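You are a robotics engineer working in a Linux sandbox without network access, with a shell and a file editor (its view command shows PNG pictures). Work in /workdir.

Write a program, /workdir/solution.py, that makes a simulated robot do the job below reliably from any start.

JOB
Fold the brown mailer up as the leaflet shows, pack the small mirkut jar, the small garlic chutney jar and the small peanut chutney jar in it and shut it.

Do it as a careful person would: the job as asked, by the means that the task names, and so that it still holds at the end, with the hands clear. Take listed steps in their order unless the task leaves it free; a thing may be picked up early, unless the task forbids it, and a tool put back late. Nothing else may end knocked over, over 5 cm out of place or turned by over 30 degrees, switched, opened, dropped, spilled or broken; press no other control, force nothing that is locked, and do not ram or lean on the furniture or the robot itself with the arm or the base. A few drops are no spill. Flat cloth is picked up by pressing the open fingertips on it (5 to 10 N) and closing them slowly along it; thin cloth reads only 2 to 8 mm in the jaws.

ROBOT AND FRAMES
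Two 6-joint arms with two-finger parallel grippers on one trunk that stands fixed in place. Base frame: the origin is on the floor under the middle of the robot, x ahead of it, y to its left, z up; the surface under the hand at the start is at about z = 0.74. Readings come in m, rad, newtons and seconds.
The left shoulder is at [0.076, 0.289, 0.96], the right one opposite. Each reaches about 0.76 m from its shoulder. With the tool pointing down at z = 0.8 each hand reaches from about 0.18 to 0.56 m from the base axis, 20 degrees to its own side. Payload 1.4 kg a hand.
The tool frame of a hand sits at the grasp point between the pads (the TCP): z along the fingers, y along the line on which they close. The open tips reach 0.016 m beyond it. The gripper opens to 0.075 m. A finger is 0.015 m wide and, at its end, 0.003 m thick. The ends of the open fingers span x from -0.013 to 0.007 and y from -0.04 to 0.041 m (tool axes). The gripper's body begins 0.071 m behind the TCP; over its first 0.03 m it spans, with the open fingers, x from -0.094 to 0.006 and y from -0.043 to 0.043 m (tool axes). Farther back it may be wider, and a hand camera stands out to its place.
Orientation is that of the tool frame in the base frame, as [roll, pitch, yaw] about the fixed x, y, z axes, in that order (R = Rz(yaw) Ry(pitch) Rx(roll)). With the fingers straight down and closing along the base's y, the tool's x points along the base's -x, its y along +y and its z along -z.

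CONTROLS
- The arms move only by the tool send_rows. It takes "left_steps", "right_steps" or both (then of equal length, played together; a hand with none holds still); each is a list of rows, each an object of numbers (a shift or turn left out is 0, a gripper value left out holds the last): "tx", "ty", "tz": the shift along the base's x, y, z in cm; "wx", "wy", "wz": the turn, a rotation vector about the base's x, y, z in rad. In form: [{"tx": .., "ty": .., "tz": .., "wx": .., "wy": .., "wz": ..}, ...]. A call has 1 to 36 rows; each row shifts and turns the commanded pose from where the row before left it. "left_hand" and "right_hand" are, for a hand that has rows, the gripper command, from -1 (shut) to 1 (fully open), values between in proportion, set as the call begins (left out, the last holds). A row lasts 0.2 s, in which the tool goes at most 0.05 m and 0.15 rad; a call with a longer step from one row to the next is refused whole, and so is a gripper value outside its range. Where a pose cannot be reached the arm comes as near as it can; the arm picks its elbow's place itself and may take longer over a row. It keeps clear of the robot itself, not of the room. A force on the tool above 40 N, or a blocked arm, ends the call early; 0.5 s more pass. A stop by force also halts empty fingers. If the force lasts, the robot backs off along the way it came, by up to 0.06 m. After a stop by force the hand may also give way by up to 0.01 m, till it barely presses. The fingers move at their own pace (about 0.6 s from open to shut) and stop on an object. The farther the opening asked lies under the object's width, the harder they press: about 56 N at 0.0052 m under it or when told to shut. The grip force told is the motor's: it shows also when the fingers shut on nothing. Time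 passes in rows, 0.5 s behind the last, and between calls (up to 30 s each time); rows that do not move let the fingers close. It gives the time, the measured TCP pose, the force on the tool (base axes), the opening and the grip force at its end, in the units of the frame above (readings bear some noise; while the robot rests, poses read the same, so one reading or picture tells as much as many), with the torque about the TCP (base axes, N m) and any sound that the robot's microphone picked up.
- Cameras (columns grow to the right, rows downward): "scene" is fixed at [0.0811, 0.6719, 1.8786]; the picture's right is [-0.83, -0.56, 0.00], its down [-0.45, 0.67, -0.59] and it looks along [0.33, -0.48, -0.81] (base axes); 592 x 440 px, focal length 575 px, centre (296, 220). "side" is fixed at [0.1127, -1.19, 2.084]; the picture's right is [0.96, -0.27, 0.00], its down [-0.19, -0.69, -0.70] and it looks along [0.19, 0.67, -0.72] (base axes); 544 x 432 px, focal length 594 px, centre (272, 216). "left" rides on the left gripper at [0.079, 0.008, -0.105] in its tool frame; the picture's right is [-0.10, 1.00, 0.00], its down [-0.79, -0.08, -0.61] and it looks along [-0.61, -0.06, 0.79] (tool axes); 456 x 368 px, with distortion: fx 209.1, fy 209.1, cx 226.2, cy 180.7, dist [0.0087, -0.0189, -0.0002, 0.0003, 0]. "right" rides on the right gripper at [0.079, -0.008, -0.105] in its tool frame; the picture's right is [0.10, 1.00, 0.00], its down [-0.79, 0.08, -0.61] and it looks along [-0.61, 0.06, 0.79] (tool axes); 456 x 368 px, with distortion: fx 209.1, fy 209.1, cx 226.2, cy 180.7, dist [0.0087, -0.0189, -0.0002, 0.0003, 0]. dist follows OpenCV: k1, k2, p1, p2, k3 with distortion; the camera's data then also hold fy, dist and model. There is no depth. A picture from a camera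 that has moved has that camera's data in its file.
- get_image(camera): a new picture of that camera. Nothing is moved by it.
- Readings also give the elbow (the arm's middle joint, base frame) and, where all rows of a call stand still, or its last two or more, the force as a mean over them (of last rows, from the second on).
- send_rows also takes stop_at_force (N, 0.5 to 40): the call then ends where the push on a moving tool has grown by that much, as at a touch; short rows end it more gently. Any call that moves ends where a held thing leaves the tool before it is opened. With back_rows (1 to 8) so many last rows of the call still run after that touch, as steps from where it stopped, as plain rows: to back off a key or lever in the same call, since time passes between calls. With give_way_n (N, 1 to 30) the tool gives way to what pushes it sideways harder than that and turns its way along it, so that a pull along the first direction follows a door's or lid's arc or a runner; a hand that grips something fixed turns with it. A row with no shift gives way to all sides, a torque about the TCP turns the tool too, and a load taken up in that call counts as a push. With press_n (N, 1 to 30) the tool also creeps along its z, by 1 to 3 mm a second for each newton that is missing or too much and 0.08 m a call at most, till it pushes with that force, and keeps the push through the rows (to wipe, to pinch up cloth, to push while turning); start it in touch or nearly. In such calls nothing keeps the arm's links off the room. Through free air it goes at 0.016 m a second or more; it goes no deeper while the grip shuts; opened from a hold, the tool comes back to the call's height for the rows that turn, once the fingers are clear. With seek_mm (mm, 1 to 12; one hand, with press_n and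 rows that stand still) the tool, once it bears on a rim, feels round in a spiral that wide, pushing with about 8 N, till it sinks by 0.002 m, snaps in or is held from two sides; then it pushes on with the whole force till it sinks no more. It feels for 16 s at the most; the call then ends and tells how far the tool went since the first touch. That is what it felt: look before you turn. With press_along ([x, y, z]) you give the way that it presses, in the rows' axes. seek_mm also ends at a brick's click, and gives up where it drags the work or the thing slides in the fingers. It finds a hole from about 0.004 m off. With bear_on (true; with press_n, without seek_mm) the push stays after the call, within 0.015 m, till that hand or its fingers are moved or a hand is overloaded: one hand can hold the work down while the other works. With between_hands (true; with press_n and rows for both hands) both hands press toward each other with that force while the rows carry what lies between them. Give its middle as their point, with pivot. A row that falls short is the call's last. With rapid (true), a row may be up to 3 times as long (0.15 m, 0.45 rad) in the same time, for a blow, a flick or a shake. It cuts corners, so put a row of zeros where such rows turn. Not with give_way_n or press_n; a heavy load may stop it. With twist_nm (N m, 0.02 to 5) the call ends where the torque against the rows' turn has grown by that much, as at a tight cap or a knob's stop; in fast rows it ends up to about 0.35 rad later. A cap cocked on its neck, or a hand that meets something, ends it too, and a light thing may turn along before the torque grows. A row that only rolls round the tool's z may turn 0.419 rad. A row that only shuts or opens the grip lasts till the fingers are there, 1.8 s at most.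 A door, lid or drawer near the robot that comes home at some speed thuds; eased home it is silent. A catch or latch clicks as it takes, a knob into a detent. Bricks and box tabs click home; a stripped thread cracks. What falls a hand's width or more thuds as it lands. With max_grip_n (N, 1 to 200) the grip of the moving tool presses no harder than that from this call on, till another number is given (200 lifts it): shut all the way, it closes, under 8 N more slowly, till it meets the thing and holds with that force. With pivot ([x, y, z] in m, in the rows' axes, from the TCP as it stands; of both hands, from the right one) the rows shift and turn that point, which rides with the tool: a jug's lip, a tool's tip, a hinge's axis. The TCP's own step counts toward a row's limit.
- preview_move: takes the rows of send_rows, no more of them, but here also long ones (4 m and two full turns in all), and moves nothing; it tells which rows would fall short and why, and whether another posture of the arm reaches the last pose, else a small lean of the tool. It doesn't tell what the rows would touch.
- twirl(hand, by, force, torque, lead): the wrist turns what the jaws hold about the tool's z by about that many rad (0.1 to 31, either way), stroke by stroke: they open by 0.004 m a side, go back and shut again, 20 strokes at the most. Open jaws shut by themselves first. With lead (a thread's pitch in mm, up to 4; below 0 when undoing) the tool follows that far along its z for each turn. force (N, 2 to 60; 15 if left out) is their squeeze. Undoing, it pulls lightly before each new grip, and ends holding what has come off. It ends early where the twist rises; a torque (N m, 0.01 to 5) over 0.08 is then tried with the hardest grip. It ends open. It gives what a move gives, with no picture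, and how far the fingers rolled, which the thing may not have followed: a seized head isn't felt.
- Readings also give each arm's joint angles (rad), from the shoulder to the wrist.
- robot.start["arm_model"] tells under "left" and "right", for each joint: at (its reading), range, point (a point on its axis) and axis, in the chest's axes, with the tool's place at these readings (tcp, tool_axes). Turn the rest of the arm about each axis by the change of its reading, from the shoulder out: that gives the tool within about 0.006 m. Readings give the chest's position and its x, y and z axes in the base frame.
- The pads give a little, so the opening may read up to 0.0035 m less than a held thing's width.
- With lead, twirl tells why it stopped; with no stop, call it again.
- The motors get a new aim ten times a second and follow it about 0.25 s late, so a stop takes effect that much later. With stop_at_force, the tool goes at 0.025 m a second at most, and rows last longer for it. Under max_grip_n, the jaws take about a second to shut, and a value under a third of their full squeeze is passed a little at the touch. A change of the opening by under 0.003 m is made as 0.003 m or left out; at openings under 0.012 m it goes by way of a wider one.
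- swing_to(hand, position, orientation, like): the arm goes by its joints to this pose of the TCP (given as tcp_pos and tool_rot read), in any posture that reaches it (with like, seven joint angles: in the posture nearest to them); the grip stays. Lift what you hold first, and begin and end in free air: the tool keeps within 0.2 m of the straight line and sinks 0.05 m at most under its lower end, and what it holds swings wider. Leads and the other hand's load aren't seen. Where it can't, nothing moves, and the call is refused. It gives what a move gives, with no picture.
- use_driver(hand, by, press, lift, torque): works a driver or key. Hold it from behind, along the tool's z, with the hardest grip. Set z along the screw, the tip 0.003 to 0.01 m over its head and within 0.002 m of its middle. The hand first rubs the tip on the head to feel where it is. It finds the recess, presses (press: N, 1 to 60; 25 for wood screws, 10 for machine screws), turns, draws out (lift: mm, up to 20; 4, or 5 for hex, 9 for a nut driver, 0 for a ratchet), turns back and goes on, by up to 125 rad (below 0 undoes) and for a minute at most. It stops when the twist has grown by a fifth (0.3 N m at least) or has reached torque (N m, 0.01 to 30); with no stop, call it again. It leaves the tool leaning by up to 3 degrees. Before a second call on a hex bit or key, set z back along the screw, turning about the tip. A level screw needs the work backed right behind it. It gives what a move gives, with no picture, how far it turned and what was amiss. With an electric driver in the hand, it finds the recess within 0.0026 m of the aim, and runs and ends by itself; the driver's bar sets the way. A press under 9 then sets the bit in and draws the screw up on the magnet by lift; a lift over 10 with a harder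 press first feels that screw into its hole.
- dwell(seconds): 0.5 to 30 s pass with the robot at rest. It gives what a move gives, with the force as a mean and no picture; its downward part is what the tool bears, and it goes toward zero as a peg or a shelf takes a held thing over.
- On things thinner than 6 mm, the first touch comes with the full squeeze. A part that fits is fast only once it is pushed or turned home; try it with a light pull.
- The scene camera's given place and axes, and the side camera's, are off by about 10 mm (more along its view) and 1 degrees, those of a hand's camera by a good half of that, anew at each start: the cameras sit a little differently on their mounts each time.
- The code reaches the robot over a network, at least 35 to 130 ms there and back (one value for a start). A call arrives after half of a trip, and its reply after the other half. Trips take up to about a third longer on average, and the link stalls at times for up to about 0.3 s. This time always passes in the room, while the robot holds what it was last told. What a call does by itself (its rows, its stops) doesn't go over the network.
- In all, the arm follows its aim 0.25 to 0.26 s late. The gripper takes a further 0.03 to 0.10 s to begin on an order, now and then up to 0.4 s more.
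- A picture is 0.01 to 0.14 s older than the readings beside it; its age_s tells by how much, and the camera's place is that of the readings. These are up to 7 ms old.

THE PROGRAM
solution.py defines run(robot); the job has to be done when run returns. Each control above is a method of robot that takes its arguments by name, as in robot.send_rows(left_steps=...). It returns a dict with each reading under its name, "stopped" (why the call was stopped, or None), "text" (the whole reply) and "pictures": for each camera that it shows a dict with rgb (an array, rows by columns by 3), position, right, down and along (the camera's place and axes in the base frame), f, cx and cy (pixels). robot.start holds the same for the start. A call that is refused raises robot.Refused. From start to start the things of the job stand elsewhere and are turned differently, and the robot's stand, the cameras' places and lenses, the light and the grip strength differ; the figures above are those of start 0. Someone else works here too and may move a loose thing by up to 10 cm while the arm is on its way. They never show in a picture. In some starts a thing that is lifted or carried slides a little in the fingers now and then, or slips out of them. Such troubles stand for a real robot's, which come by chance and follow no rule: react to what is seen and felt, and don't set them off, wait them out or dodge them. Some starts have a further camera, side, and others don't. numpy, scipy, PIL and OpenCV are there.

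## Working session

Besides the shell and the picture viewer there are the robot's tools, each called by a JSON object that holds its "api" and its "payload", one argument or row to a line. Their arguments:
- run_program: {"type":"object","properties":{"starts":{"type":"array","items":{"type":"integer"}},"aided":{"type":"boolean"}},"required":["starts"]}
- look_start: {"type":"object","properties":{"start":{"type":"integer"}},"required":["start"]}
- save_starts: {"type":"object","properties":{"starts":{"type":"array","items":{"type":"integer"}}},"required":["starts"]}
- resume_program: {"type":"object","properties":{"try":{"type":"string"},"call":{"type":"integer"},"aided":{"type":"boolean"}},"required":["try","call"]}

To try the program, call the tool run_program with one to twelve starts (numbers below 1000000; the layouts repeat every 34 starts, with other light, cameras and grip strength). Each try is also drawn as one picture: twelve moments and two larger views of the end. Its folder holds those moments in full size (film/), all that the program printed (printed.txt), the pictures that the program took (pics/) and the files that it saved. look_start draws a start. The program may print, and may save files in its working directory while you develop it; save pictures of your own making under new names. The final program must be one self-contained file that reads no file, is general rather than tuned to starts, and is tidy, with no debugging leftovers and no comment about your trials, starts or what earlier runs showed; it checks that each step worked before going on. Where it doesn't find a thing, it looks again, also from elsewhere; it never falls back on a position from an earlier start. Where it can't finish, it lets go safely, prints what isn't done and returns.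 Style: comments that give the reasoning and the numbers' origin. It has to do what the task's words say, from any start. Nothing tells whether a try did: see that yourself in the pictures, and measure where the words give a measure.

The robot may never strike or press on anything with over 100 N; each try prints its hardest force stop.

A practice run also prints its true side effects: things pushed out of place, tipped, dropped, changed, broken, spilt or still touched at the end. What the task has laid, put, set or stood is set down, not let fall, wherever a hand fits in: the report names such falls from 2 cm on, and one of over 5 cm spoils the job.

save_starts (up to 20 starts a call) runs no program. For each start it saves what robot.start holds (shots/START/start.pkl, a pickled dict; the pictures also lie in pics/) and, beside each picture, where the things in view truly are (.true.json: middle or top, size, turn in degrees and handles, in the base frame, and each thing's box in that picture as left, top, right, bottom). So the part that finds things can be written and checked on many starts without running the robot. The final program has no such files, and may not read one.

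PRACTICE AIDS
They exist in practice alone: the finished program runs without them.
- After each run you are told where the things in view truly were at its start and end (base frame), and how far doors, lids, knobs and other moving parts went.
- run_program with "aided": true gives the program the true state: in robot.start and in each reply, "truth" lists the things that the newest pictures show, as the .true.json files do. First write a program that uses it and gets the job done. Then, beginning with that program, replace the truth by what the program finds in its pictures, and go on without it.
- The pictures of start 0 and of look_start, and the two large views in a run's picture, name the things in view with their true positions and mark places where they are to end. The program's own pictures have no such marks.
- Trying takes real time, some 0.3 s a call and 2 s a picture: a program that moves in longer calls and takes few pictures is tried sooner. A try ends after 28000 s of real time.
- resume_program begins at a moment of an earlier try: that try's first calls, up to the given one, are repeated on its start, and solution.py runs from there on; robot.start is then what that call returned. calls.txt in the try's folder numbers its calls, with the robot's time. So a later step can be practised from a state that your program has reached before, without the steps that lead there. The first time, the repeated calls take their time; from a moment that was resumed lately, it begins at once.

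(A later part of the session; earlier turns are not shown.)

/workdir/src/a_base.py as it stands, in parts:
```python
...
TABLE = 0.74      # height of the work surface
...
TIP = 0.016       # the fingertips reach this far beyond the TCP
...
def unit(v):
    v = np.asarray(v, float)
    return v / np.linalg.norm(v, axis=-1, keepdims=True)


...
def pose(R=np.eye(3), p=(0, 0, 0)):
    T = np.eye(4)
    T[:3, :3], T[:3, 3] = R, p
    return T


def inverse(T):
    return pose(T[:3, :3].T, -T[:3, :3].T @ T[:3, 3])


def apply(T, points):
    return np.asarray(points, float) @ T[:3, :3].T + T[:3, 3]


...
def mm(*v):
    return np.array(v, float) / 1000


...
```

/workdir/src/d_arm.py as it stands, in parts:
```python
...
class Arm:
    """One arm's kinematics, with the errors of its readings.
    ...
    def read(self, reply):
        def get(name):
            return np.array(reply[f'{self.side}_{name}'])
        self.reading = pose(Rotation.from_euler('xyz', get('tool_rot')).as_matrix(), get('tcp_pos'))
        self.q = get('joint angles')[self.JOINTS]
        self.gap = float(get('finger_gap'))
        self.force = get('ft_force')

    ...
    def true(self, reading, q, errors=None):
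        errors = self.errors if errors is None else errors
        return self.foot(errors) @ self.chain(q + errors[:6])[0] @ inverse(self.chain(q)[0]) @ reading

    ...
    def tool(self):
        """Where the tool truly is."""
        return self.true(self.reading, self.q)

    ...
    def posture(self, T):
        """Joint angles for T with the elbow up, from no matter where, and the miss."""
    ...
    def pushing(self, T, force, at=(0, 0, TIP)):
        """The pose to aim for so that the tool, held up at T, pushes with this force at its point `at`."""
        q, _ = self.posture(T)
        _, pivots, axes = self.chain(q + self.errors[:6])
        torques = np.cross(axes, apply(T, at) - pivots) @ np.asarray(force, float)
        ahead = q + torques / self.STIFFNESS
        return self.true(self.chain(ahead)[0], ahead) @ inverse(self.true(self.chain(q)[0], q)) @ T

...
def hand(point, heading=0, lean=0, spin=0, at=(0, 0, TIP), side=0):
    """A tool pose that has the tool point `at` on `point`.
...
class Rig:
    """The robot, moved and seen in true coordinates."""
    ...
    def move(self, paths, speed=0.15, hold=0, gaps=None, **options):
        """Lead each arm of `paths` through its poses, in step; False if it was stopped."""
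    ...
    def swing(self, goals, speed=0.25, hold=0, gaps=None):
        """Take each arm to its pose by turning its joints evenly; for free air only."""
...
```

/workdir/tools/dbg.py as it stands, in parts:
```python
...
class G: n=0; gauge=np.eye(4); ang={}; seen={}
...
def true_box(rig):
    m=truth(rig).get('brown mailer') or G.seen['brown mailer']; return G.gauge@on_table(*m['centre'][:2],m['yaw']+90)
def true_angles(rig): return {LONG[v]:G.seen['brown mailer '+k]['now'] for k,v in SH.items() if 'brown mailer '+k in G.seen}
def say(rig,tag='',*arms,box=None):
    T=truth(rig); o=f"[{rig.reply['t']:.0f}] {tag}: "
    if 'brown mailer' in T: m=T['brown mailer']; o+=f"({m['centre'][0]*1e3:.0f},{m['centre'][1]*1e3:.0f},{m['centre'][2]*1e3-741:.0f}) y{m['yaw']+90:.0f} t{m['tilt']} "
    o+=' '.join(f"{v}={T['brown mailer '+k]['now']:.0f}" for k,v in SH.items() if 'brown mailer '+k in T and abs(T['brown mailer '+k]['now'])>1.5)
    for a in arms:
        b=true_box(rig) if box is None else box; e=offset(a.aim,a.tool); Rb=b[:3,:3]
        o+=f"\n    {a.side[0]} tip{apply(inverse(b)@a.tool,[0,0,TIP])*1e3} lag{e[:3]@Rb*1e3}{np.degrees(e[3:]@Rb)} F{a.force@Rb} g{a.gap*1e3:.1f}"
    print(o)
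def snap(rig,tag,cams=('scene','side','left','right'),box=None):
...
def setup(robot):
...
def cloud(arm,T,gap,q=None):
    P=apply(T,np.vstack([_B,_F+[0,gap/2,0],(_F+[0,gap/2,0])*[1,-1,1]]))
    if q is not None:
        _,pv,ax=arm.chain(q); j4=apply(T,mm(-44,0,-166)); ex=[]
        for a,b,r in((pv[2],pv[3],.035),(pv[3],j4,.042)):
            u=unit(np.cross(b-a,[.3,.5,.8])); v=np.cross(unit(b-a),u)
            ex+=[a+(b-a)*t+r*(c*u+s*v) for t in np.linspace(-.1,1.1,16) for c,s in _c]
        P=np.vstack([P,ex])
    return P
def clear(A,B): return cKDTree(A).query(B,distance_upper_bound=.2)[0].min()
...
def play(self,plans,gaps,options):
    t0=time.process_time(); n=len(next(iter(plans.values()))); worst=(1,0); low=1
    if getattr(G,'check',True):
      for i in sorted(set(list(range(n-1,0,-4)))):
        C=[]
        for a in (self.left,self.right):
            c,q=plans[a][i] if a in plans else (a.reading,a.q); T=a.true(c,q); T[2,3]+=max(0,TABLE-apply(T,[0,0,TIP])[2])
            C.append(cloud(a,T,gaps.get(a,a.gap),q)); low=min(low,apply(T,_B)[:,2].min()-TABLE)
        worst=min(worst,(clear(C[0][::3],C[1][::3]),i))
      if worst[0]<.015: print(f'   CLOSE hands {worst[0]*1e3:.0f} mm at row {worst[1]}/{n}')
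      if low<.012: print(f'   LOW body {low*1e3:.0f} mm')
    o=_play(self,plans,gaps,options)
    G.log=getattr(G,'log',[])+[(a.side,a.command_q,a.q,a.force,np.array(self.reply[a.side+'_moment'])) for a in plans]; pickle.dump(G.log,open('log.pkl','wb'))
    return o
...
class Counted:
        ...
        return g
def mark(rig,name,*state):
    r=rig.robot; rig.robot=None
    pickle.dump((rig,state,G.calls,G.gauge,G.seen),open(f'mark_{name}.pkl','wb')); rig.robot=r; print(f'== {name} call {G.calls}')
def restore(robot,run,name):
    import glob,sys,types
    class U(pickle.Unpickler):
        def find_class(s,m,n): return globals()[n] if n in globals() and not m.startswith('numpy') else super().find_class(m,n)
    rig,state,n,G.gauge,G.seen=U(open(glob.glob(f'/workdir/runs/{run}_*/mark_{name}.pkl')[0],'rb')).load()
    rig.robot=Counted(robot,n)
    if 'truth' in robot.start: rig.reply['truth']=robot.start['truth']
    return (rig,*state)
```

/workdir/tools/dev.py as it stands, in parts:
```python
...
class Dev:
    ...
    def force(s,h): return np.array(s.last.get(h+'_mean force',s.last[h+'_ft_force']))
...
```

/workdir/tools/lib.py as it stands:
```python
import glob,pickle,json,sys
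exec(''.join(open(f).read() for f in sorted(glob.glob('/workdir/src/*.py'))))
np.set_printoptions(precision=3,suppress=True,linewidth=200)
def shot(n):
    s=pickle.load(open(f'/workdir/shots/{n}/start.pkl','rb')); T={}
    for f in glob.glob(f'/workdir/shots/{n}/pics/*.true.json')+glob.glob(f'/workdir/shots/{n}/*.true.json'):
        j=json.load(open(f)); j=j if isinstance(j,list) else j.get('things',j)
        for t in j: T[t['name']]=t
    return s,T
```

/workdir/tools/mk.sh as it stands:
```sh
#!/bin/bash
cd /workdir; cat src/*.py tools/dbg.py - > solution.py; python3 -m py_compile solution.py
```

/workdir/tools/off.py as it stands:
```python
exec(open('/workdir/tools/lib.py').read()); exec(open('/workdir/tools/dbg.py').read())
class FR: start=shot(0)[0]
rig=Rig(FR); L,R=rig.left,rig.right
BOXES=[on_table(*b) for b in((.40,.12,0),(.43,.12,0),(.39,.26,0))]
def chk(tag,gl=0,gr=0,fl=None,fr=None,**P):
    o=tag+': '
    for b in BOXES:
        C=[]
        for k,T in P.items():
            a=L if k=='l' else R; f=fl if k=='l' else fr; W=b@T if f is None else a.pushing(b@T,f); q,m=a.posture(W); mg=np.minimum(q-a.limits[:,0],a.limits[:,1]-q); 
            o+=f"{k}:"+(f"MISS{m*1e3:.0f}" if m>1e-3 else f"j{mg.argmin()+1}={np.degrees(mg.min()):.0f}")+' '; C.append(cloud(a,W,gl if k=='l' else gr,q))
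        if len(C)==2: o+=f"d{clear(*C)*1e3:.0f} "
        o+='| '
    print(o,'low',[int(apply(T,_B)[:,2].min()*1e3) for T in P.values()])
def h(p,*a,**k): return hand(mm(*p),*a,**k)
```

View /workdir/v/s.png

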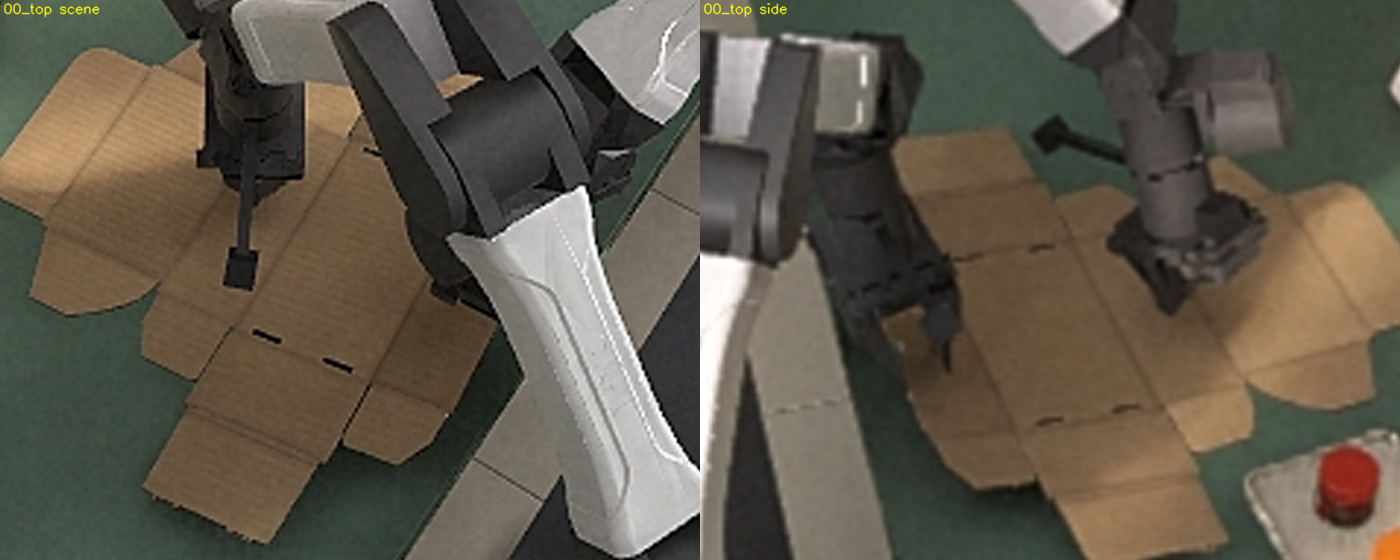

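```bash
cd /workdir && python3 - <<'E'
s=open('tools/dbg.py').read()
s=s.replace("        P=np.vstack([P,ex])","        out=-np.cross(ax[3],unit(j4-pv[3])); v=np.cross(out,ax[3])\n        ex+=[j4+out*t+r*(c*ax[3]+s*v) for t,r in((.03,.038),(.045,.038),(.06,.038),(.075,.038),(.088,.038),(.1,.034),(.103,.018)) for c,s in _c]\n        P=np.vstack([P,ex])")
s=s.replace("c,q=plans[a][i] if a in plans else (a.reading,a.q); T=a.true(c,q); T[2,3]+=max(0,TABLE-apply(T,[0,0,TIP])[2])\n            C.append(cloud(a,T,gaps.get(a,a.gap),q)); low=min(low,apply(T,_B)[:,2].min()-TABLE)",
"c,q=plans[a][i] if a in plans else (a.command,a.command_q); C.append(cloud(a,c,gaps.get(a,a.gap),q))\n            T=a.true(c,q); T[2,3]+=max(0,TABLE-apply(T,[0,0,TIP])[2]); low=min(low,apply(T,_B)[:,2].min()-TABLE)")
s=s.replace("if worst[0]<.015","if worst[0]<.008")
open('tools/dbg.py','w').write(s)
s=open('tools/off.py').read()
s=s.replace("        C=[]\n","        C=[];C0=[]\n").replace("C.append(cloud(a,W,gl if k=='l' else gr,q))","C.append(cloud(a,W,gl if k=='l' else gr,q)); C0.append(cloud(a,b@T,gl if k=='l' else gr,a.posture(b@T)[0]))").replace('o+=f"d{clear(*C)*1e3:.0f} "','o+=f"d{clear(*C)*1e3:.0f}/{clear(*C0)*1e3:.0f} "')
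open('tools/off.py','w').write(s)
E
cat > /tmp/t.py <<'E'
exec(open('tools/off.py').read())
D=pickle.load(open('cache/probe.pkl','rb'))
print(np.sort([clear(cloud(L,A,.075,qa),cloud(R,B,.075,qb))*1e3 for A,B,qa,qb in D])[-12:])
pad=mm(0,15,16)
for name,hold,f in (('h1',h((95,0,3),0,8,0,side=-25),(-2,-5,-25)),('h2',h((100,10,3),0,5,-90,side=-25),(-2,-5,-25)),('h3',h((100,10,3),0,10,0,side=-30),(-2,-7,-24))):
  for a in (0,30,55):
    c,s=np.cos(np.radians(a)),np.sin(np.radians(a)); n,t=9,2
    for Yw,side,lean in((-40,25,8),(-40,25,20)):
      chk(f'{name} a{a} Y{Yw} s{side} l{lean}',0,.03,f,(n*c+t*s,0,-n*s+t*c),l=hold,r=h((56.5-180*c,Yw,180*s),0,lean,90,at=pad,side=side))
E
python3 /tmp/t.py
```

```text
[1.9 2.  2.  2.2 2.5 2.6 3.3 3.4 4.1 4.6 4.7 7.5]
h1 a0 Y-40 s25 l8: l:j4=53 r:j3=68 d52/68 | l:j4=46 r:j3=73 d54/68 | l:j4=50 r:j2=57 d42/68 |  low [59, 58]
h1 a0 Y-40 s25 l20: l:j4=53 r:j3=61 d57/92 | l:j4=46 r:j3=65 d58/92 | l:j4=50 r:j2=60 d53/92 |  low [59, 54]
h1 a30 Y-40 s25 l8: l:j4=53 r:j4=68 d57/70 | l:j4=46 r:j4=66 d52/64 | l:j4=50 r:j4=45 d14/30 |  low [59, 148]
h1 a30 Y-40 s25 l20: l:j4=53 r:j3=68 d67/82 | l:j4=46 r:j3=72 d63/76 | l:j4=50 r:j4=56 d27/45 |  low [59, 144]
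h1 a55 Y-40 s25 l8: l:j4=53 r:j4=49 d52/61 | l:j4=46 r:j4=46 d56/58 | l:j4=50 r:MISS17 d31/29 |  low [59, 206]
h1 a55 Y-40 s25 l20: l:j4=53 r:j4=60 d58/66 | l:j4=46 r:j4=59 d60/64 | l:j4=50 r:j3=34 d7/10 |  low [59, 202]
h2 a0 Y-40 s25 l8: l:j6=49 r:j3=68 d5/97 | l:j4=45 r:j3=73 d2/90 | l:j6=29 r:j2=57 d3/83 |  low [61, 58]
h2 a0 Y-40 s25 l20: l:j6=49 r:j3=61 d16/121 | l:j4=45 r:j3=65 d14/113 | l:j6=29 r:j2=60 d13/108 |  low [61, 54]
h2 a30 Y-40 s25 l8: l:j6=49 r:j4=68 d28/47 | l:j4=45 r:j4=66 d24/41 | l:j6=29 r:j4=45 d6/20 |  low [61, 148]
h2 a30 Y-40 s25 l20: l:j6=49 r:j3=68 d43/67 | l:j4=45 r:j3=72 d37/58 | l:j6=29 r:j4=56 d15/38 |  low [61, 144]
h2 a55 Y-40 s25 l8: l:j6=49 r:j4=49 d24/31 | l:j4=45 r:j4=46 d28/29 | l:j6=29 r:MISS17 d9/9 |  low [61, 206]
h2 a55 Y-40 s25 l20: l:j6=49 r:j4=60 d31/41 | l:j4=45 r:j4=59 d31/38 | l:j6=29 r:j3=34 d3/4 |  low [61, 202]
h3 a0 Y-40 s25 l8: l:j2=56 r:j3=68 d62/81 | l:j2=49 r:j3=73 d61/81 | l:j4=49 r:j2=57 d51/81 |  low [51, 58]
h3 a0 Y-40 s25 l20: l:j2=56 r:j3=61 d70/104 | l:j2=49 r:j3=65 d71/104 | l:j4=49 r:j2=60 d67/104 |  low [51, 54]
h3 a30 Y-40 s25 l8: l:j2=56 r:j4=68 d69/84 | l:j2=49 r:j4=66 d65/79 | l:j4=49 r:j4=45 d25/39 |  low [51, 148]
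h3 a30 Y-40 s25 l20: l:j2=56 r:j3=68 d78/98 | l:j2=49 r:j3=72 d75/90 | l:j4=49 r:j4=56 d36/52 |  low [51, 144]
h3 a55 Y-40 s25 l8: l:j2=56 r:j4=49 d67/79 | l:j2=49 r:j4=46 d69/76 | l:j4=49 r:MISS17 d44/41 |  low [51, 206]
h3 a55 Y-40 s25 l20: l:j2=56 r:j4=60 d72/82 | l:j2=49 r:j4=59 d72/81 | l:j4=49 r:j3=34 d19/19 |  low [51, 202]
```

```bash
cd /workdir && tools/mk.sh <<'E'
def run(robot):
    rig,box=setup(robot); L,R=rig.left,rig.right
    H=lambda p,*a,**k: box@hand(mm(*p),*a,**k)
    V=lambda *f: box[:3,:3]@np.array(f,float)
    pad=mm(0,15,16)
    hold=H((95,-5,3),0,8,0,side=-25)
    W=lambda x,z,lean=10,side=20,at=pad: H((x,-35,z),0,lean,90,at=at,side=side)
    rig.swing({L:pose(p=.05*Z)@hold,R:W(-135,50)},gaps={L:0,R:.03})
    rig.move({L:pose(p=.008*Z)@hold,R:W(-135,8)},speed=.1)
    rig.move({L:hold,R:W(-135,0)},speed=.03)
    rig.move({L:L.pushing(hold,V(-3,-4,-26)),R:R.pushing(W(-135,0),V(0,0,-4),pad)},speed=.06,hold=1); say(rig,'down',L,R)
    def arc(a,n,t):
        c,s=np.cos(np.radians(a)),np.sin(np.radians(a))
        return R.pushing(W(56.5-180*c,180*s,10),V(n*c+t*s,0,-n*s+t*c),pad)
    rig.move({R:[arc(0,2,-4),arc(0,9,-3)]},speed=.06,hold=1); say(rig,f'push',R)
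    for a,n,t in ((6,9,1),(14,9,2),(22,9,2),(32,8,1),(45,7,1),(55,6,1)):
        rig.move({R:arc(a,n,t)},speed=.08); say(rig,f'a{a}',R)
    snap(rig,'top')
    rig.move({R:W(-135,140)},speed=.1,hold=2); say(rig,'rel'); snap(rig,'rel')
    mark(rig,'lifted',box)
E
```

```text
(no output)
```

{"api": "run_program", "payload": {
  "starts": [0],
  "aided": true
}}

```text
start 0: the program crashed; ended at 20 s after 20 calls; force stops 0; side effects: gift box back is still touched; picture: runs/024_start0/film.png
truly, at the start (base frame, m): brown mailer middle [0.384, 0.118, 0.741], turned -84.0 degrees; small mirkut jar middle [0.551, -0.104, 0.766], turned -152.0 degrees; brown mailer inside top [0.388, 0.118, 0.743], turned -84.0 degrees; small garlic chutney jar middle [0.563, -0.185, 0.766], turned -152.0 degrees; small peanut chutney jar middle [0.575, -0.266, 0.766], turned -152.0 degrees; brown mailer front wall middle [0.295, 0.108, 0.741], turned to 0.0 degrees (shut 90.0, open 0.0); brown mailer right front ear middle [0.309, -0.011, 0.741], turned to -0.0 degrees (shut 90.0, open 0.0); brown mailer right outer wall middle [0.398, -0.014, 0.741], turned to -0.0 degrees (shut 90.0, open 0.0); brown mailer left front ear middle [0.283, 0.228, 0.741], turned to -0.0 degrees (shut 90.0, open 0.0); brown mailer right wall top middle [0.402, -0.05, 0.741], turned to 0.0 degrees (shut 90.0, open 0.0); brown mailer back wall middle [0.474, 0.127, 0.741], turned to -0.0 degrees (shut 90.0, open 0.0); brown mailer left outer wall middle [0.37, 0.249, 0.741], turned to -0.0 degrees (shut 90.0, open 0.0); brown mailer right back ear middle [0.485, 0.008, 0.741], turned to 0.0 degrees (shut 90.0, open 0.0); rice tin middle [0.365, -0.585, 0.762], turned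 -90.0 degrees; brown mailer right inner wall middle [0.406, -0.086, 0.741], turned to 0.0 degrees (shut 90.0, open 0.0); brown mailer left wall top middle [0.366, 0.286, 0.741], turned to 0.0 degrees (shut 90.0, open 0.0)
truly, at the end (base frame, m): brown mailer middle [0.384, 0.117, 0.742], turned -84.0 degrees; small mirkut jar middle [0.551, -0.104, 0.766], turned -152.0 degrees; brown mailer inside top [0.388, 0.118, 0.743], turned -84.0 degrees; small garlic chutney jar middle [0.563, -0.185, 0.766], turned -152.0 degrees; small peanut chutney jar middle [0.575, -0.266, 0.766], turned -152.0 degrees; brown mailer back wall middle [0.474, 0.127, 0.741], turned to 0.5 degrees (shut 90.0, open 0.0); brown mailer lid middle [0.562, 0.137, 0.741], turned to 0.0 degrees (shut 90.0, open 0.0); brown mailer left back ear middle [0.459, 0.246, 0.742], turned to 0.0 degrees (shut 90.0, open 0.0); brown mailer right back ear middle [0.485, 0.008, 0.742], turned to 0.0 degrees (shut 90.0, open 0.0); brown mailer left lid wing middle [0.549, 0.248, 0.742], turned to 0.0 degrees (shut 90.0, open 0.0); brown mailer right lid wing middle [0.574, 0.026, 0.742], turned to 0.0 degrees (shut 90.0, open 0.0); brown mailer left outer wall middle [0.37, 0.249, 0.742], turned to 0.0 degrees (shut 90.0, open 0.0); brown mailer front wall middle [0.295, 0.108, 0.742], turned to -0.8 degrees (shut 90.0, open 0.0); brown mailer right outer wall middle [0.398, -0.014, 0.742], turned to 0.0 degrees (shut 90.0, open 0.0); brown mailer tuck flap middle [0.646, 0.146, 0.742], turned to -0.0 degrees (shut 90.0, open 0.0); brown mailer right front ear middle [0.309, -0.012, 0.742], turned to -0.1 degrees (shut 90.0, open 0.0)
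truly, parts that move: brown mailer front wall turns from 90 (shut) to 0 (open) degrees: 0 at the start, -0.8 to 5.2 on the way, -0.8 at the end; brown mailer right front ear turns from 90 (shut) to 0 (open) degrees: -0 at the start, -0.1 to -0 on the way, -0.1 at the end; brown mailer right outer wall turns from 90 (shut) to 0 (open) degrees: -0 at the start, -0 to 1.8 on the way, 0 at the end; brown mailer left front ear turns from 90 (shut) to 0 (open) degrees: -0 at the start, -0 to -0 on the way, -0 at the end; brown mailer right wall top turns from 90 (shut) to 0 (open) degrees: 0 at the start, 0 to 0 on the way, 0 at the end; brown mailer back wall turns from 90 (shut) to 0 (open) degrees: -0 at the start, -0 to 10.3 on the way, 0.5 at the end; brown mailer left outer wall turns from 90 (shut) to 0 (open) degrees: -0 at the start, -0 to 1.8 on the way, 0 at the end; brown mailer right back ear turns from 90 (shut) to 0 (open) degrees: 0 at the start, 0 to 0 on the way, 0 at the end
[9] down: (384,118,1) y6 t0 
    l tip[90.9 -3.8 -0.6] lag[-68.6  39.1 -80.3][12.5 10.6 -3. ] F[-0.   2.7 27.5] g0.0
    r tip[-120.1  -35.     4.9] lag[ -7.2 -12.3 -13.9][-2.6  1.8  0.1] F[-0.2  1.8  5.7] g30.3
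[12] push: (384,118,1) y6 t0 
    r tip[-102.7  -39.4    6.2] lag[47.3  4.9 12.6][ 1.7 -9.7 -2. ] F[-8.6 -0.7  4. ] g30.9
[12] a6: (384,118,4) y6 t3 B=3
    r tip[-101.7  -39.    18.9] lag[52.5 12.  29.4][  3.6 -11.1  -2.6] F[-3.3  4.4 -2.7] g30.9
[14] a14: (385,118,11) y6 t10 F=5 B=10 rO=2 lO=2
    r tip[-99.1 -38.5  44.7] lag[53.3  9.8 27.4][  3.3 -11.4  -2.5] F[-9.5 -0.9 -3.5] g30.9
[14] a22: (384,117,1) y6 t1 
    r tip[-76.6 -38.6  70.2] lag[37.6  6.4 20.4][ 2.4 -7.8 -1.4] F[-0.7  3.1 -4.6] g30.3
[15] a32: (384,117,1) y6 t1 
    r tip[-40.1 -37.4 103.4] lag[ 2.7 -0.6  2. ][ 0.1 -0.2  0.3] F[-5.6 -5.2 -1.6] g30.3
[16] a45: (384,117,1) y6 t1 
    r tip[-25.7 -40.8 129.8] lag[ 1.9 -0.3 -2. ][-0.2  0.5 -0. ] F[-2.1 -2.3 -1.8] g30.3
[18] a55: (384,117,1) y6 t1 
    r tip[ -9.4 -41.7 144.4] lag[ 0.4 -0.1 -1.8][-0.2  0.3  0.2] F[-7.3 -7.3 -2.5] g30.3
[20] rel: (384,117,1) y6 t1 
Traceback (most recent call last):
  File "solution.py", line 792, in run
    mark(rig,'lifted',box)
    ~~~~^^^^^^^^^^^^^^^^^^
  File "solution.py", line 764, in mark
    pickle.dump((rig,state,G.calls,G.gauge,G.seen),open(f'mark_{name}.pkl','wb')); rig.robot=r; print(f'== {name} call {G.calls}')
    ~~~~~~~~~~~^^^^^^^^^^^^^^^^^^^^^^^^^^^^^^^^^^^^^^^^^^^^^^^^^^^^^^^^^^^^^^^^^^
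_pickle.PicklingError: Can't pickle <class '<run_path>.Rig'>: import of module '<run_path>' failed
```

```bash
cd /workdir && python3 - <<'E'
s=open('tools/dbg.py').read()
a=s.index('def mark(')
s=s[:a]+'''def mark(rig,name,*state):
    d={k:v for k,v in vars(rig).items() if k not in('robot','arms','left','right')}
    pickle.dump((d,{s:vars(a) for s,a in rig.arms.items()},state,G.calls,G.gauge,G.seen),open(f'mark_{name}.pkl','wb')); print(f'== {name} call {G.calls}')
def restore(robot,run,name):
    import glob
    d,arms,state,n,G.gauge,G.seen=pickle.load(open(glob.glob(f'/workdir/runs/{run}_*/mark_{name}.pkl')[0],'rb'))
    rig=Rig.__new__(Rig); vars(rig).update(d); rig.arms={s:Arm.__new__(Arm) for s in arms}
    for s in arms: vars(rig.arms[s]).update(arms[s])
    rig.left,rig.right=rig.arms.values(); rig.robot=Counted(robot,n)
    if 'truth' in robot.start: rig.reply['truth']=robot.start['truth']
    return (rig,*state)
'''
open('tools/dbg.py','w').write(s)
E
cat > /tmp/t.py <<'E'
exec(open('tools/off.py').read())
pad=mm(0,15,16)
for name,hold,f in (('h1',h((95,0,3),0,8,0,side=-25),(-2,-5,-25)),('h3',h((100,10,3),0,10,0,side=-30),(-2,-7,-24))):
  for a in (0,14,35):
    c,s=np.cos(np.radians(a)),np.sin(np.radians(a)); n,t=10,2
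    for Yw,side,lean in((-45,0,3),(-45,0,15)):
      chk(f'{name} a{a} Y{Yw} s{side} l{lean}',0,.03,f,(n*c+t*s,0,-n*s+t*c),l=hold,r=h((56.5-180*c,Yw,180*s),0,lean,90,at=pad,side=side))
E
python3 /tmp/t.py
```

```text
h1 a0 Y-45 s0 l3: l:j4=53 r:j4=44 d5/49 | l:j4=46 r:j4=41 d4/49 | l:j4=50 r:MISS60 d3/49 |  low [59, 82]
h1 a0 Y-45 s0 l15: l:j4=53 r:j4=53 d23/69 | l:j4=46 r:j4=52 d5/69 | l:j4=50 r:MISS44 d9/69 |  low [59, 73]
h1 a14 Y-45 s0 l3: l:j4=53 r:j4=38 d5/38 | l:j4=46 r:j4=35 d6/23 | l:j4=50 r:MISS66 d4/13 |  low [59, 125]
h1 a14 Y-45 s0 l15: l:j4=53 r:j4=47 d8/58 | l:j4=46 r:j4=46 d4/39 | l:j4=50 r:MISS50 d2/36 |  low [59, 117]
h1 a35 Y-45 s0 l3: l:j4=53 r:j4=24 d3/3 | l:j4=46 r:j4=18 d4/4 | l:j4=50 r:MISS78 d4/4 |  low [59, 185]
h1 a35 Y-45 s0 l15: l:j4=53 r:j4=35 d4/7 | l:j4=46 r:j4=33 d4/4 | l:j4=50 r:MISS68 d5/4 |  low [59, 176]
h3 a0 Y-45 s0 l3: l:j2=56 r:j4=44 d9/51 | l:j2=49 r:j4=41 d2/51 | l:j4=49 r:MISS60 d5/51 |  low [51, 82]
h3 a0 Y-45 s0 l15: l:j2=56 r:j4=53 d32/71 | l:j2=49 r:j4=52 d15/71 | l:j4=49 r:MISS44 d11/71 |  low [51, 73]
h3 a14 Y-45 s0 l3: l:j2=56 r:j4=38 d3/45 | l:j2=49 r:j4=35 d2/33 | l:j4=49 r:MISS66 d3/16 |  low [51, 125]
h3 a14 Y-45 s0 l15: l:j2=56 r:j4=47 d18/64 | l:j2=49 r:j4=46 d5/47 | l:j4=49 r:MISS50 d2/36 |  low [51, 117]
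h3 a35 Y-45 s0 l3: l:j2=56 r:j4=24 d5/8 | l:j2=49 r:j4=18 d2/7 | l:j4=49 r:MISS78 d3/4 |  low [51, 185]
h3 a35 Y-45 s0 l15: l:j2=56 r:j4=35 d4/20 | l:j2=49 r:j4=33 d4/12 | l:j4=49 r:MISS68 d2/5 |  low [51, 176]
```

```bash
cd /workdir && tools/mk.sh <<'E'
def run(robot):
    rig,box=setup(robot); L,R=rig.left,rig.right; G.check=False
    V=lambda *f: box[:3,:3]@np.array(f,float)
    H=lambda p,*a,**k: box@hand(mm(*p),*a,**k)
    pad=mm(0,15,16)
    hold=H((100,5,3),0,10,0,side=-30)
    W=lambda x,z: H((x,-45,z),0,lean,90,at=pad,side=side)
    lean,side=10,10
    rig.swing({L:pose(p=.05*Z)@hold,R:W(-135,50)},gaps={L:0,R:.03})
    rig.move({L:pose(p=.008*Z)@hold},speed=.1)
    rig.move({L:hold},speed=.03)
    rig.move({L:L.pushing(hold,V(-3,-6,-28))},speed=.06,hold=1); say(rig,'down',L)
    def arc(a,n,t):
        c,s=np.cos(np.radians(a)),np.sin(np.radians(a))
        return R.pushing(W(56.5-180*c,180*s),V(n*c+t*s,0,-n*s+t*c),pad)
    def d():
        A=true_angles(rig); b,f=np.radians([A['back'],A['front']]); e=113*np.sin(b)+67*np.sin(b+f)
        low=apply(inverse(box)@R.tool,[mm(-5.9,15,16),mm(7.3,15,16)])[:,2].min()*1e3
        return f'{e:5.1f}/{e-low:4.1f}'
    for lean,side,down,n,dwell in ((10,5,4,9,1),(10,5,12,9,1),(10,5,12,9,12),(18,5,12,9,12),(28,5,12,9,12),(5,8,12,9,1),(10,20,12,9,12),(20,20,12,9,12),(10,20,4,13,1),(18,5,20,9,12),(40,10,12,9,12)):
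        box=true_box(rig)
        rig.move({R:W(-133,25)},speed=.12)
        rig.move({R:W(-133,8)},speed=.1)
        rig.move({R:W(-133,0)},speed=.03)
        rig.move({R:[arc(0,2,-3),arc(0,n,-3)]},speed=.06,hold=1); o=d()
        rig.move({R:arc(0,n+.3*down,-down)},speed=.06,hold=dwell); o+=' | '+d()
        rig.move({R:arc(0,n,-2)},speed=.06); o+=' | '+d()
        for a in (3,7,11):
            rig.move({R:arc(a,n,a/8)},speed=.08); o+=' | '+d()
        rig.move({R:[]},hold=12); o+=' | '+d()
        print(f'l{lean} s{side} d{down} n{n} w{dwell}: {o} F{R.force[0]:.0f}')
        rig.move({R:[W(-140,35)]},speed=.12)
    say(rig,'end')
E
```

```text
(no output)
```

{"api": "run_program", "payload": {
  "starts": [0],
  "aided": true
}}

```text
start 0: the program ran to its end; ended at 179 s after 125 calls; force stops 0; side effects: gift box back is still touched; picture: runs/025_start0/film.png
truly, at the start (base frame, m): brown mailer middle [0.384, 0.118, 0.741], turned -84.0 degrees; small mirkut jar middle [0.551, -0.104, 0.766], turned -152.0 degrees; brown mailer inside top [0.388, 0.118, 0.743], turned -84.0 degrees; small garlic chutney jar middle [0.563, -0.185, 0.766], turned -152.0 degrees; small peanut chutney jar middle [0.575, -0.266, 0.766], turned -152.0 degrees; brown mailer front wall middle [0.295, 0.108, 0.741], turned to 0.0 degrees (shut 90.0, open 0.0); brown mailer right front ear middle [0.309, -0.011, 0.741], turned to -0.0 degrees (shut 90.0, open 0.0); brown mailer right outer wall middle [0.398, -0.014, 0.741], turned to -0.0 degrees (shut 90.0, open 0.0); brown mailer left front ear middle [0.283, 0.228, 0.741], turned to -0.0 degrees (shut 90.0, open 0.0); brown mailer right wall top middle [0.402, -0.05, 0.741], turned to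 0.0 degrees (shut 90.0, open 0.0); brown mailer back wall middle [0.474, 0.127, 0.741], turned to -0.0 degrees (shut 90.0, open 0.0); brown mailer left outer wall middle [0.37, 0.249, 0.741], turned to -0.0 degrees (shut 90.0, open 0.0); brown mailer right back ear middle [0.485, 0.008, 0.741], turned to 0.0 degrees (shut 90.0, open 0.0); rice tin middle [0.365, -0.585, 0.762], turned -90.0 degrees; brown mailer right inner wall middle [0.406, -0.086, 0.741], turned to 0.0 degrees (shut 90.0, open 0.0); brown mailer left wall top middle [0.366, 0.286, 0.741], turned to 0.0 degrees (shut 90.0, open 0.0)
truly, at the end (base frame, m): brown mailer middle [0.397, 0.108, 0.742], turned -79.0 degrees; small mirkut jar middle [0.551, -0.104, 0.766], turned -152.0 degrees; brown mailer inside top [0.401, 0.109, 0.743], turned -79.0 degrees; small garlic chutney jar middle [0.563, -0.185, 0.766], turned -152.0 degrees; small peanut chutney jar middle [0.575, -0.266, 0.766], turned -152.0 degrees; brown mailer back wall middle [0.485, 0.125, 0.741], turned to -0.0 degrees (shut 90.0, open 0.0); brown mailer lid middle [0.572, 0.142, 0.741], turned to 0.0 degrees (shut 90.0, open 0.0); brown mailer front wall middle [0.309, 0.091, 0.742], turned to 0.9 degrees (shut 90.0, open 0.0); brown mailer right front ear middle [0.333, -0.027, 0.742], turned to -0.0 degrees (shut 90.0, open 0.0); brown mailer left back ear middle [0.461, 0.243, 0.742], turned to 0.2 degrees (shut 90.0, open 0.0); brown mailer left lid wing middle [0.551, 0.252, 0.742], turned to 0.1 degrees (shut 90.0, open 0.0); brown mailer right back ear middle [0.507, 0.007, 0.742], turned to 0.1 degrees (shut 90.0, open 0.0); brown mailer right lid wing middle [0.593, 0.032, 0.742], turned to 0.1 degrees (shut 90.0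, open 0.0); brown mailer left outer wall middle [0.372, 0.238, 0.742], turned to 0.4 degrees (shut 90.0, open 0.0); brown mailer right outer wall middle [0.422, -0.022, 0.742], turned to 0.3 degrees (shut 90.0, open 0.0); brown mailer tuck flap middle [0.655, 0.158, 0.742], turned to -0.0 degrees (shut 90.0, open 0.0)
truly, parts that move: brown mailer front wall turns from 90 (shut) to 0 (open) degrees: 0 at the start, 0 to 3.9 on the way, 0.9 at the end; brown mailer right front ear turns from 90 (shut) to 0 (open) degrees: -0 at the start, -0.1 to -0 on the way, -0 at the end; brown mailer right outer wall turns from 90 (shut) to 0 (open) degrees: -0 at the start, -0 to 1.5 on the way, 0.3 at the end; brown mailer left front ear turns from 90 (shut) to 0 (open) degrees: -0 at the start, -0 to -0 on the way, -0 at the end; brown mailer right wall top turns from 90 (shut) to 0 (open) degrees: 0 at the start, -0.1 to 0 on the way, -0.1 at the end; brown mailer back wall turns from 90 (shut) to 0 (open) degrees: -0 at the start, -0 to 8.4 on the way, -0 at the end; brown mailer left outer wall turns from 90 (shut) to 0 (open) degrees: -0 at the start, -0 to 1.5 on the way, 0.4 at the end; brown mailer right back ear turns from 90 (shut) to 0 (open) degrees: 0 at the start, 0 to 0.1 on the way, 0.1 at the end
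[9] down: (384,118,1) y6 t0 
    l tip[94.4  6.6 -2.2] lag[-76.8  36.6 -85.5][13.5 11.5 -3.5] F[ 1.5  5.  29.8] g0.0
l10 s5 d4 n9 w1:  -0.0/-0.8 |  -0.0/-0.7 |  -0.0/-0.6 |   4.1/-1.5 |  17.4/-1.6 |  30.5/-1.3 |  30.5/-1.1 F-9
l10 s5 d12 n9 w1:   0.5/-0.3 |   0.5/ 0.9 |   0.5/-0.4 |   2.0/-1.2 |  16.3/-0.8 |  28.3/-0.5 |  28.3/-0.4 F-8
l10 s5 d12 n9 w12:   0.5/-0.2 |   0.5/ 0.8 |   0.5/-0.4 |   5.2/-1.5 |  17.8/-0.6 |  30.4/-1.1 |  30.6/-0.6 F-8
l18 s5 d12 n9 w12:   0.5/-1.3 |   0.5/ 0.0 |   0.5/-1.3 |   4.6/-2.2 |  17.2/-1.7 |  29.2/-1.4 |  29.3/-1.1 F-9
l28 s5 d12 n9 w12:   0.5/-2.0 |   0.5/-0.7 |   0.5/-2.3 |   5.5/-2.8 |  18.6/-2.8 |   0.7/-44.1 |   0.7/-47.2 F-0
l5 s8 d12 n9 w1:  -0.0/-0.6 |  -0.0/ 0.9 |  -0.0/-0.4 |   4.4/-1.5 |  16.8/-1.0 |  29.8/-1.1 |  29.9/-0.7 F-8
l10 s20 d12 n9 w12:   0.5/-0.1 |   0.5/ 0.9 |   0.5/-0.5 |   2.0/-1.0 |  15.9/-1.1 |  27.3/-1.3 |  27.6/-0.6 F-8
l20 s20 d12 n9 w12:   0.0/-1.7 |  -0.0/-0.5 |   0.0/-1.7 |   1.6/-3.1 |  16.3/-2.7 |  28.7/-2.5 |  28.8/-2.3 F-9
l10 s20 d4 n13 w1:   0.5/-0.6 |   0.5/-0.4 |   0.5/-0.8 |   2.4/-2.0 |  15.7/-1.5 |  27.3/-1.4 |  27.3/-1.3 F-11
l18 s5 d20 n9 w12:   0.5/-1.8 |   0.5/ 0.9 |   0.5/-1.9 |   3.0/-2.3 |  17.2/-2.0 |  28.9/-2.1 |  29.2/-1.6 F-9
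   extra {'right hand out of reach, approached as far as the arm can': "row 1 (row 1: the arm would meet the robot's body; short by 0.004 m and 0.0 rad)"}
   extra {'right hand out of reach, approached as far as the arm can': "row 1 (row 1: the arm would meet the robot's body; short by 0.005 m and 0.0 rad)"}
   extra {'right hand out of reach, approached as far as the arm can': "row 1 (row 1: the arm would meet the robot's body; short by 0.009 m and 0.017 rad)"}
l40 s10 d12 n9 w12:   0.5/-11.2 |   0.5/-1.6 |   0.5/-3.7 |   1.4/-4.3 |  14.8/-4.0 |   1.1/-50.7 |   1.1/-53.4 F-0
   extra {'right hand out of reach, approached as far as the arm can': "row 3 (row 3: the arm would meet the robot's body; short by 0.01 m and 0.017 rad)"}
[179] end: (397,108,1) y11 t0
```

```bash
cd /workdir && tools/mk.sh <<'E'
def run(robot):
    rig,box=setup(robot); L,R=rig.left,rig.right
    V=lambda *f: box[:3,:3]@np.array(f,float)
    H=lambda p,*a,**k: box@hand(mm(*p),*a,**k)
    pad=mm(0,15,16)
    hold=H((100,5,3),0,10,0,side=-30)
    W=lambda x,z,lean=3: H((x,-45,z),0,lean,90,at=pad,side=22)
    rig.swing({L:pose(p=.05*Z)@hold,R:W(-135,50)},gaps={L:0,R:.03})
    rig.move({L:pose(p=.008*Z)@hold,R:W(-133,10)},speed=.1)
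    rig.move({L:hold,R:W(-133,2)},speed=.03)
    def arc(a,n,t):
        c,s=np.cos(np.radians(a)),np.sin(np.radians(a))
        return R.pushing(W(56.5-180*c,180*s+2,3+max(0,a-20)*.4),V(n*c+t*s,0,-n*s+t*c),pad)
    rig.move({L:L.pushing(hold,V(-3,-6,-28)),R:arc(0,0,-5)},speed=.06,hold=1); say(rig,'down',L)
    def d():
        A=true_angles(rig); b,f=np.radians([A['back'],A['front']]); e=113*np.sin(b)+67*np.sin(b+f)
        low=apply(inverse(box)@R.tool,[mm(-5.9,15,16),mm(7.3,15,16)])[:,2].min()*1e3
        return f"{e:5.1f}/{e-low:4.1f} B{A['back']:.1f} F{A['front']:.1f} {R.force} lean{np.degrees(np.arcsin((box[:3,:3].T@R.tool[:3,2])[0])):.1f}"
    rig.move({R:[arc(0,11,-6)]},speed=.06,hold=1); print(d())
    for a,n,t in ((0,10,-1),(5,10,1),(10,10,1.5),(14,10,1.5),(18,10,1.5),(22,10,1.5),(28,9,1),(36,8,1),(45,7,1),(55,6,1)):
        rig.move({R:arc(a,n,t)},speed=.08); print(a,d())
    snap(rig,'top')
    rig.move({R:W(-135,140)},speed=.1,hold=2); say(rig,'rel'); snap(rig,'rel')
    mark(rig,'lifted',box)
E
```

```text
(no output)
```

{"api": "run_program", "payload": {
  "starts": [0],
  "aided": true
}}

```text
start 0: the program ran to its end; ended at 23 s after 24 calls; force stops 0; side effects: gift box back is still touched; picture: runs/026_start0/film.png
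truly, at the start (base frame, m): brown mailer middle [0.384, 0.118, 0.741], turned -84.0 degrees; small mirkut jar middle [0.551, -0.104, 0.766], turned -152.0 degrees; brown mailer inside top [0.388, 0.118, 0.743], turned -84.0 degrees; small garlic chutney jar middle [0.563, -0.185, 0.766], turned -152.0 degrees; small peanut chutney jar middle [0.575, -0.266, 0.766], turned -152.0 degrees; brown mailer front wall middle [0.295, 0.108, 0.741], turned to 0.0 degrees (shut 90.0, open 0.0); brown mailer right front ear middle [0.309, -0.011, 0.741], turned to -0.0 degrees (shut 90.0, open 0.0); brown mailer right outer wall middle [0.398, -0.014, 0.741], turned to -0.0 degrees (shut 90.0, open 0.0); brown mailer left front ear middle [0.283, 0.228, 0.741], turned to -0.0 degrees (shut 90.0, open 0.0); brown mailer right wall top middle [0.402, -0.05, 0.741], turned to 0.0 degrees (shut 90.0, open 0.0); brown mailer back wall middle [0.474, 0.127, 0.741], turned to -0.0 degrees (shut 90.0, open 0.0); brown mailer left outer wall middle [0.37, 0.249, 0.741], turned to -0.0 degrees (shut 90.0, open 0.0); brown mailer right back ear middle [0.485, 0.008, 0.741], turned to 0.0 degrees (shut 90.0, open 0.0); rice tin middle [0.365, -0.585, 0.762], turned -90.0 degrees; brown mailer right inner wall middle [0.406, -0.086, 0.741], turned to 0.0 degrees (shut 90.0, open 0.0); brown mailer left wall top middle [0.366, 0.286, 0.741], turned to 0.0 degrees (shut 90.0, open 0.0)
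truly, at the end (base frame, m): brown mailer middle [0.384, 0.117, 0.742], turned -84.0 degrees; small mirkut jar middle [0.551, -0.104, 0.766], turned -152.0 degrees; brown mailer inside top [0.388, 0.117, 0.744], turned -84.0 degrees; small garlic chutney jar middle [0.563, -0.185, 0.766], turned -152.0 degrees; small peanut chutney jar middle [0.575, -0.266, 0.766], turned -152.0 degrees; brown mailer back wall middle [0.474, 0.127, 0.741], turned to 0.9 degrees (shut 90.0, open 0.0); brown mailer lid middle [0.562, 0.137, 0.742], turned to 0.1 degrees (shut 90.0, open 0.0); brown mailer left back ear middle [0.459, 0.246, 0.742], turned to 0.1 degrees (shut 90.0, open 0.0); brown mailer left lid wing middle [0.549, 0.248, 0.742], turned to 0.1 degrees (shut 90.0, open 0.0); brown mailer right back ear middle [0.486, 0.008, 0.742], turned to 0.0 degrees (shut 90.0, open 0.0); brown mailer right lid wing middle [0.574, 0.026, 0.742], turned to 0.1 degrees (shut 90.0, open 0.0); brown mailer left outer wall middle [0.37, 0.248, 0.742], turned to 0.1 degrees (shut 90.0, open 0.0); brown mailer front wall middle [0.295, 0.107, 0.744], turned to 0.0 degrees (shut 90.0, open 0.0); brown mailer tuck flap middle [0.646, 0.146, 0.742], turned to -0.0 degrees (shut 90.0, open 0.0); brown mailer right front ear middle [0.31, -0.012, 0.744], turned to -0.1 degrees (shut 90.0, open 0.0); brown mailer right outer wall middle [0.399, -0.014, 0.742], turned to 0.1 degrees (shut 90.0, open 0.0)
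truly, parts that move: brown mailer front wall turns from 90 (shut) to 0 (open) degrees: 0 at the start, 0 to 8.4 on the way, 0 at the end; brown mailer right front ear turns from 90 (shut) to 0 (open) degrees: -0 at the start, -0.1 to -0 on the way, -0.1 at the end; brown mailer right outer wall turns from 90 (shut) to 0 (open) degrees: -0 at the start, -0 to 2.1 on the way, 0.1 at the end; brown mailer left front ear turns from 90 (shut) to 0 (open) degrees: -0 at the start, -0 to -0 on the way, -0 at the end; brown mailer right wall top turns from 90 (shut) to 0 (open) degrees: 0 at the start, 0 to 0 on the way, -0 at the end; brown mailer back wall turns from 90 (shut) to 0 (open) degrees: -0 at the start, -0 to 16 on the way, 0.9 at the end; brown mailer left outer wall turns from 90 (shut) to 0 (open) degrees: -0 at the start, -0 to 2.3 on the way, 0.1 at the end; brown mailer right back ear turns from 90 (shut) to 0 (open) degrees: 0 at the start, 0 to 0 on the way, 0 at the end
[9] down: (384,118,0) y6 t0 
    l tip[94.9  5.9 -2.5] lag[-77.2  37.3 -85.2][13.4 12.1 -3.3] F[-1.3  6.6 29.3] g0.0
 -0.0/-0.3 B-0.0 F-0.0 [-12.5  -5.    5.9] lean4.2
0   0.0/-0.8 B-0.0 F0.0 [-11.7  -5.2   0.6] lean4.4
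5  10.5/-1.4 B3.0 F0.9 [-7.1 -1.3 -2. ] lean4.0
10  26.1/-0.9 B7.1 F3.3 [-7.4  0.7 -3. ] lean4.1
14  38.0/-0.9 B10.2 F5.4 [-7.1  0.3 -1.5] lean3.9
18  51.0/-0.5 B13.8 F7.2 [-13.   -6.7   0.3] lean3.8
22  58.8/-1.1 B16.0 F8.4 [-4.7  4.3 -2.5] lean4.0
28   2.8/-84.3 B0.9 F0.0 [ 0.5  1.4 -0.5] lean14.3
36   2.8/-101.7 B0.9 F0.0 [-2.7 -4.5 -1.7] lean16.3
45   2.8/-118.4 B0.9 F0.0 [-0.6  0.4 -1.8] lean17.2
55   2.8/-135.1 B0.9 F0.0 [-1.9 -1.4 -2. ] lean18.5
[23] rel: (384,117,1) y6 t1 
== lifted call 24
```

```bash
cd /workdir && tools/mk.sh <<'E'
def run(robot):
    rig,box=setup(robot); L,R=rig.left,rig.right
    V=lambda *f: box[:3,:3]@np.array(f,float)
    H=lambda p,*a,**k: box@hand(mm(*p),*a,**k)
    pad=mm(0,15,16)
    hold=H((105,5,3),0,10,0,side=-30)
    W=lambda x,z,lean=3: H((x,-45,z),0,lean,90,at=pad,side=22)
    rig.swing({L:pose(p=.05*Z)@hold,R:W(-135,50)},gaps={L:0,R:.03})
    rig.move({L:pose(p=.008*Z)@hold,R:W(-133,10)},speed=.1)
    rig.move({L:hold,R:W(-133,2)},speed=.03)
    def arc(a,n,t):
        c,s=np.cos(np.radians(a)),np.sin(np.radians(a))
        return R.pushing(W(56.5-180*c,180*s+2,3+max(0,a-20)*.4),V(n*c+t*s,1,-n*s+t*c),pad)
    rig.move({L:L.pushing(hold,V(-7,-5,-28)),R:arc(0,0,-5)},speed=.06,hold=1); say(rig,'down',L)
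    def d():
        A=true_angles(rig); b,f=np.radians([A['back'],A['front']]); e=113*np.sin(b)+67*np.sin(b+f)
        low=apply(inverse(box)@R.tool,[mm(-5.9,15,16),mm(7.3,15,16)])[:,2].min()*1e3
        return f"{e:5.1f}/{e-low:4.1f} B{A['back']:.1f} F{A['front']:.1f} {R.force} lean{np.degrees(np.arcsin((box[:3,:3].T@R.tool[:3,2])[0])):.1f}"
    rig.move({R:[arc(0,14,-6)]},speed=.06,hold=1); print(d())
    for a,n,t in ((0,14,-1),(5,14,1),(10,14,2),(14,14,2.5),(18,14,3),(22,14,3),(28,13,2),(36,11,2),(45,9,2),(55,8,2)):
        rig.move({R:arc(a,n,t)},speed=.08); print(a,d())
    snap(rig,'top'); say(rig,'top',L,R,box=box)
    rig.move({R:W(-135,140)},speed=.1,hold=2); say(rig,'rel'); snap(rig,'rel')
    mark(rig,'lifted',box)
E
```

```text
(no output)
```

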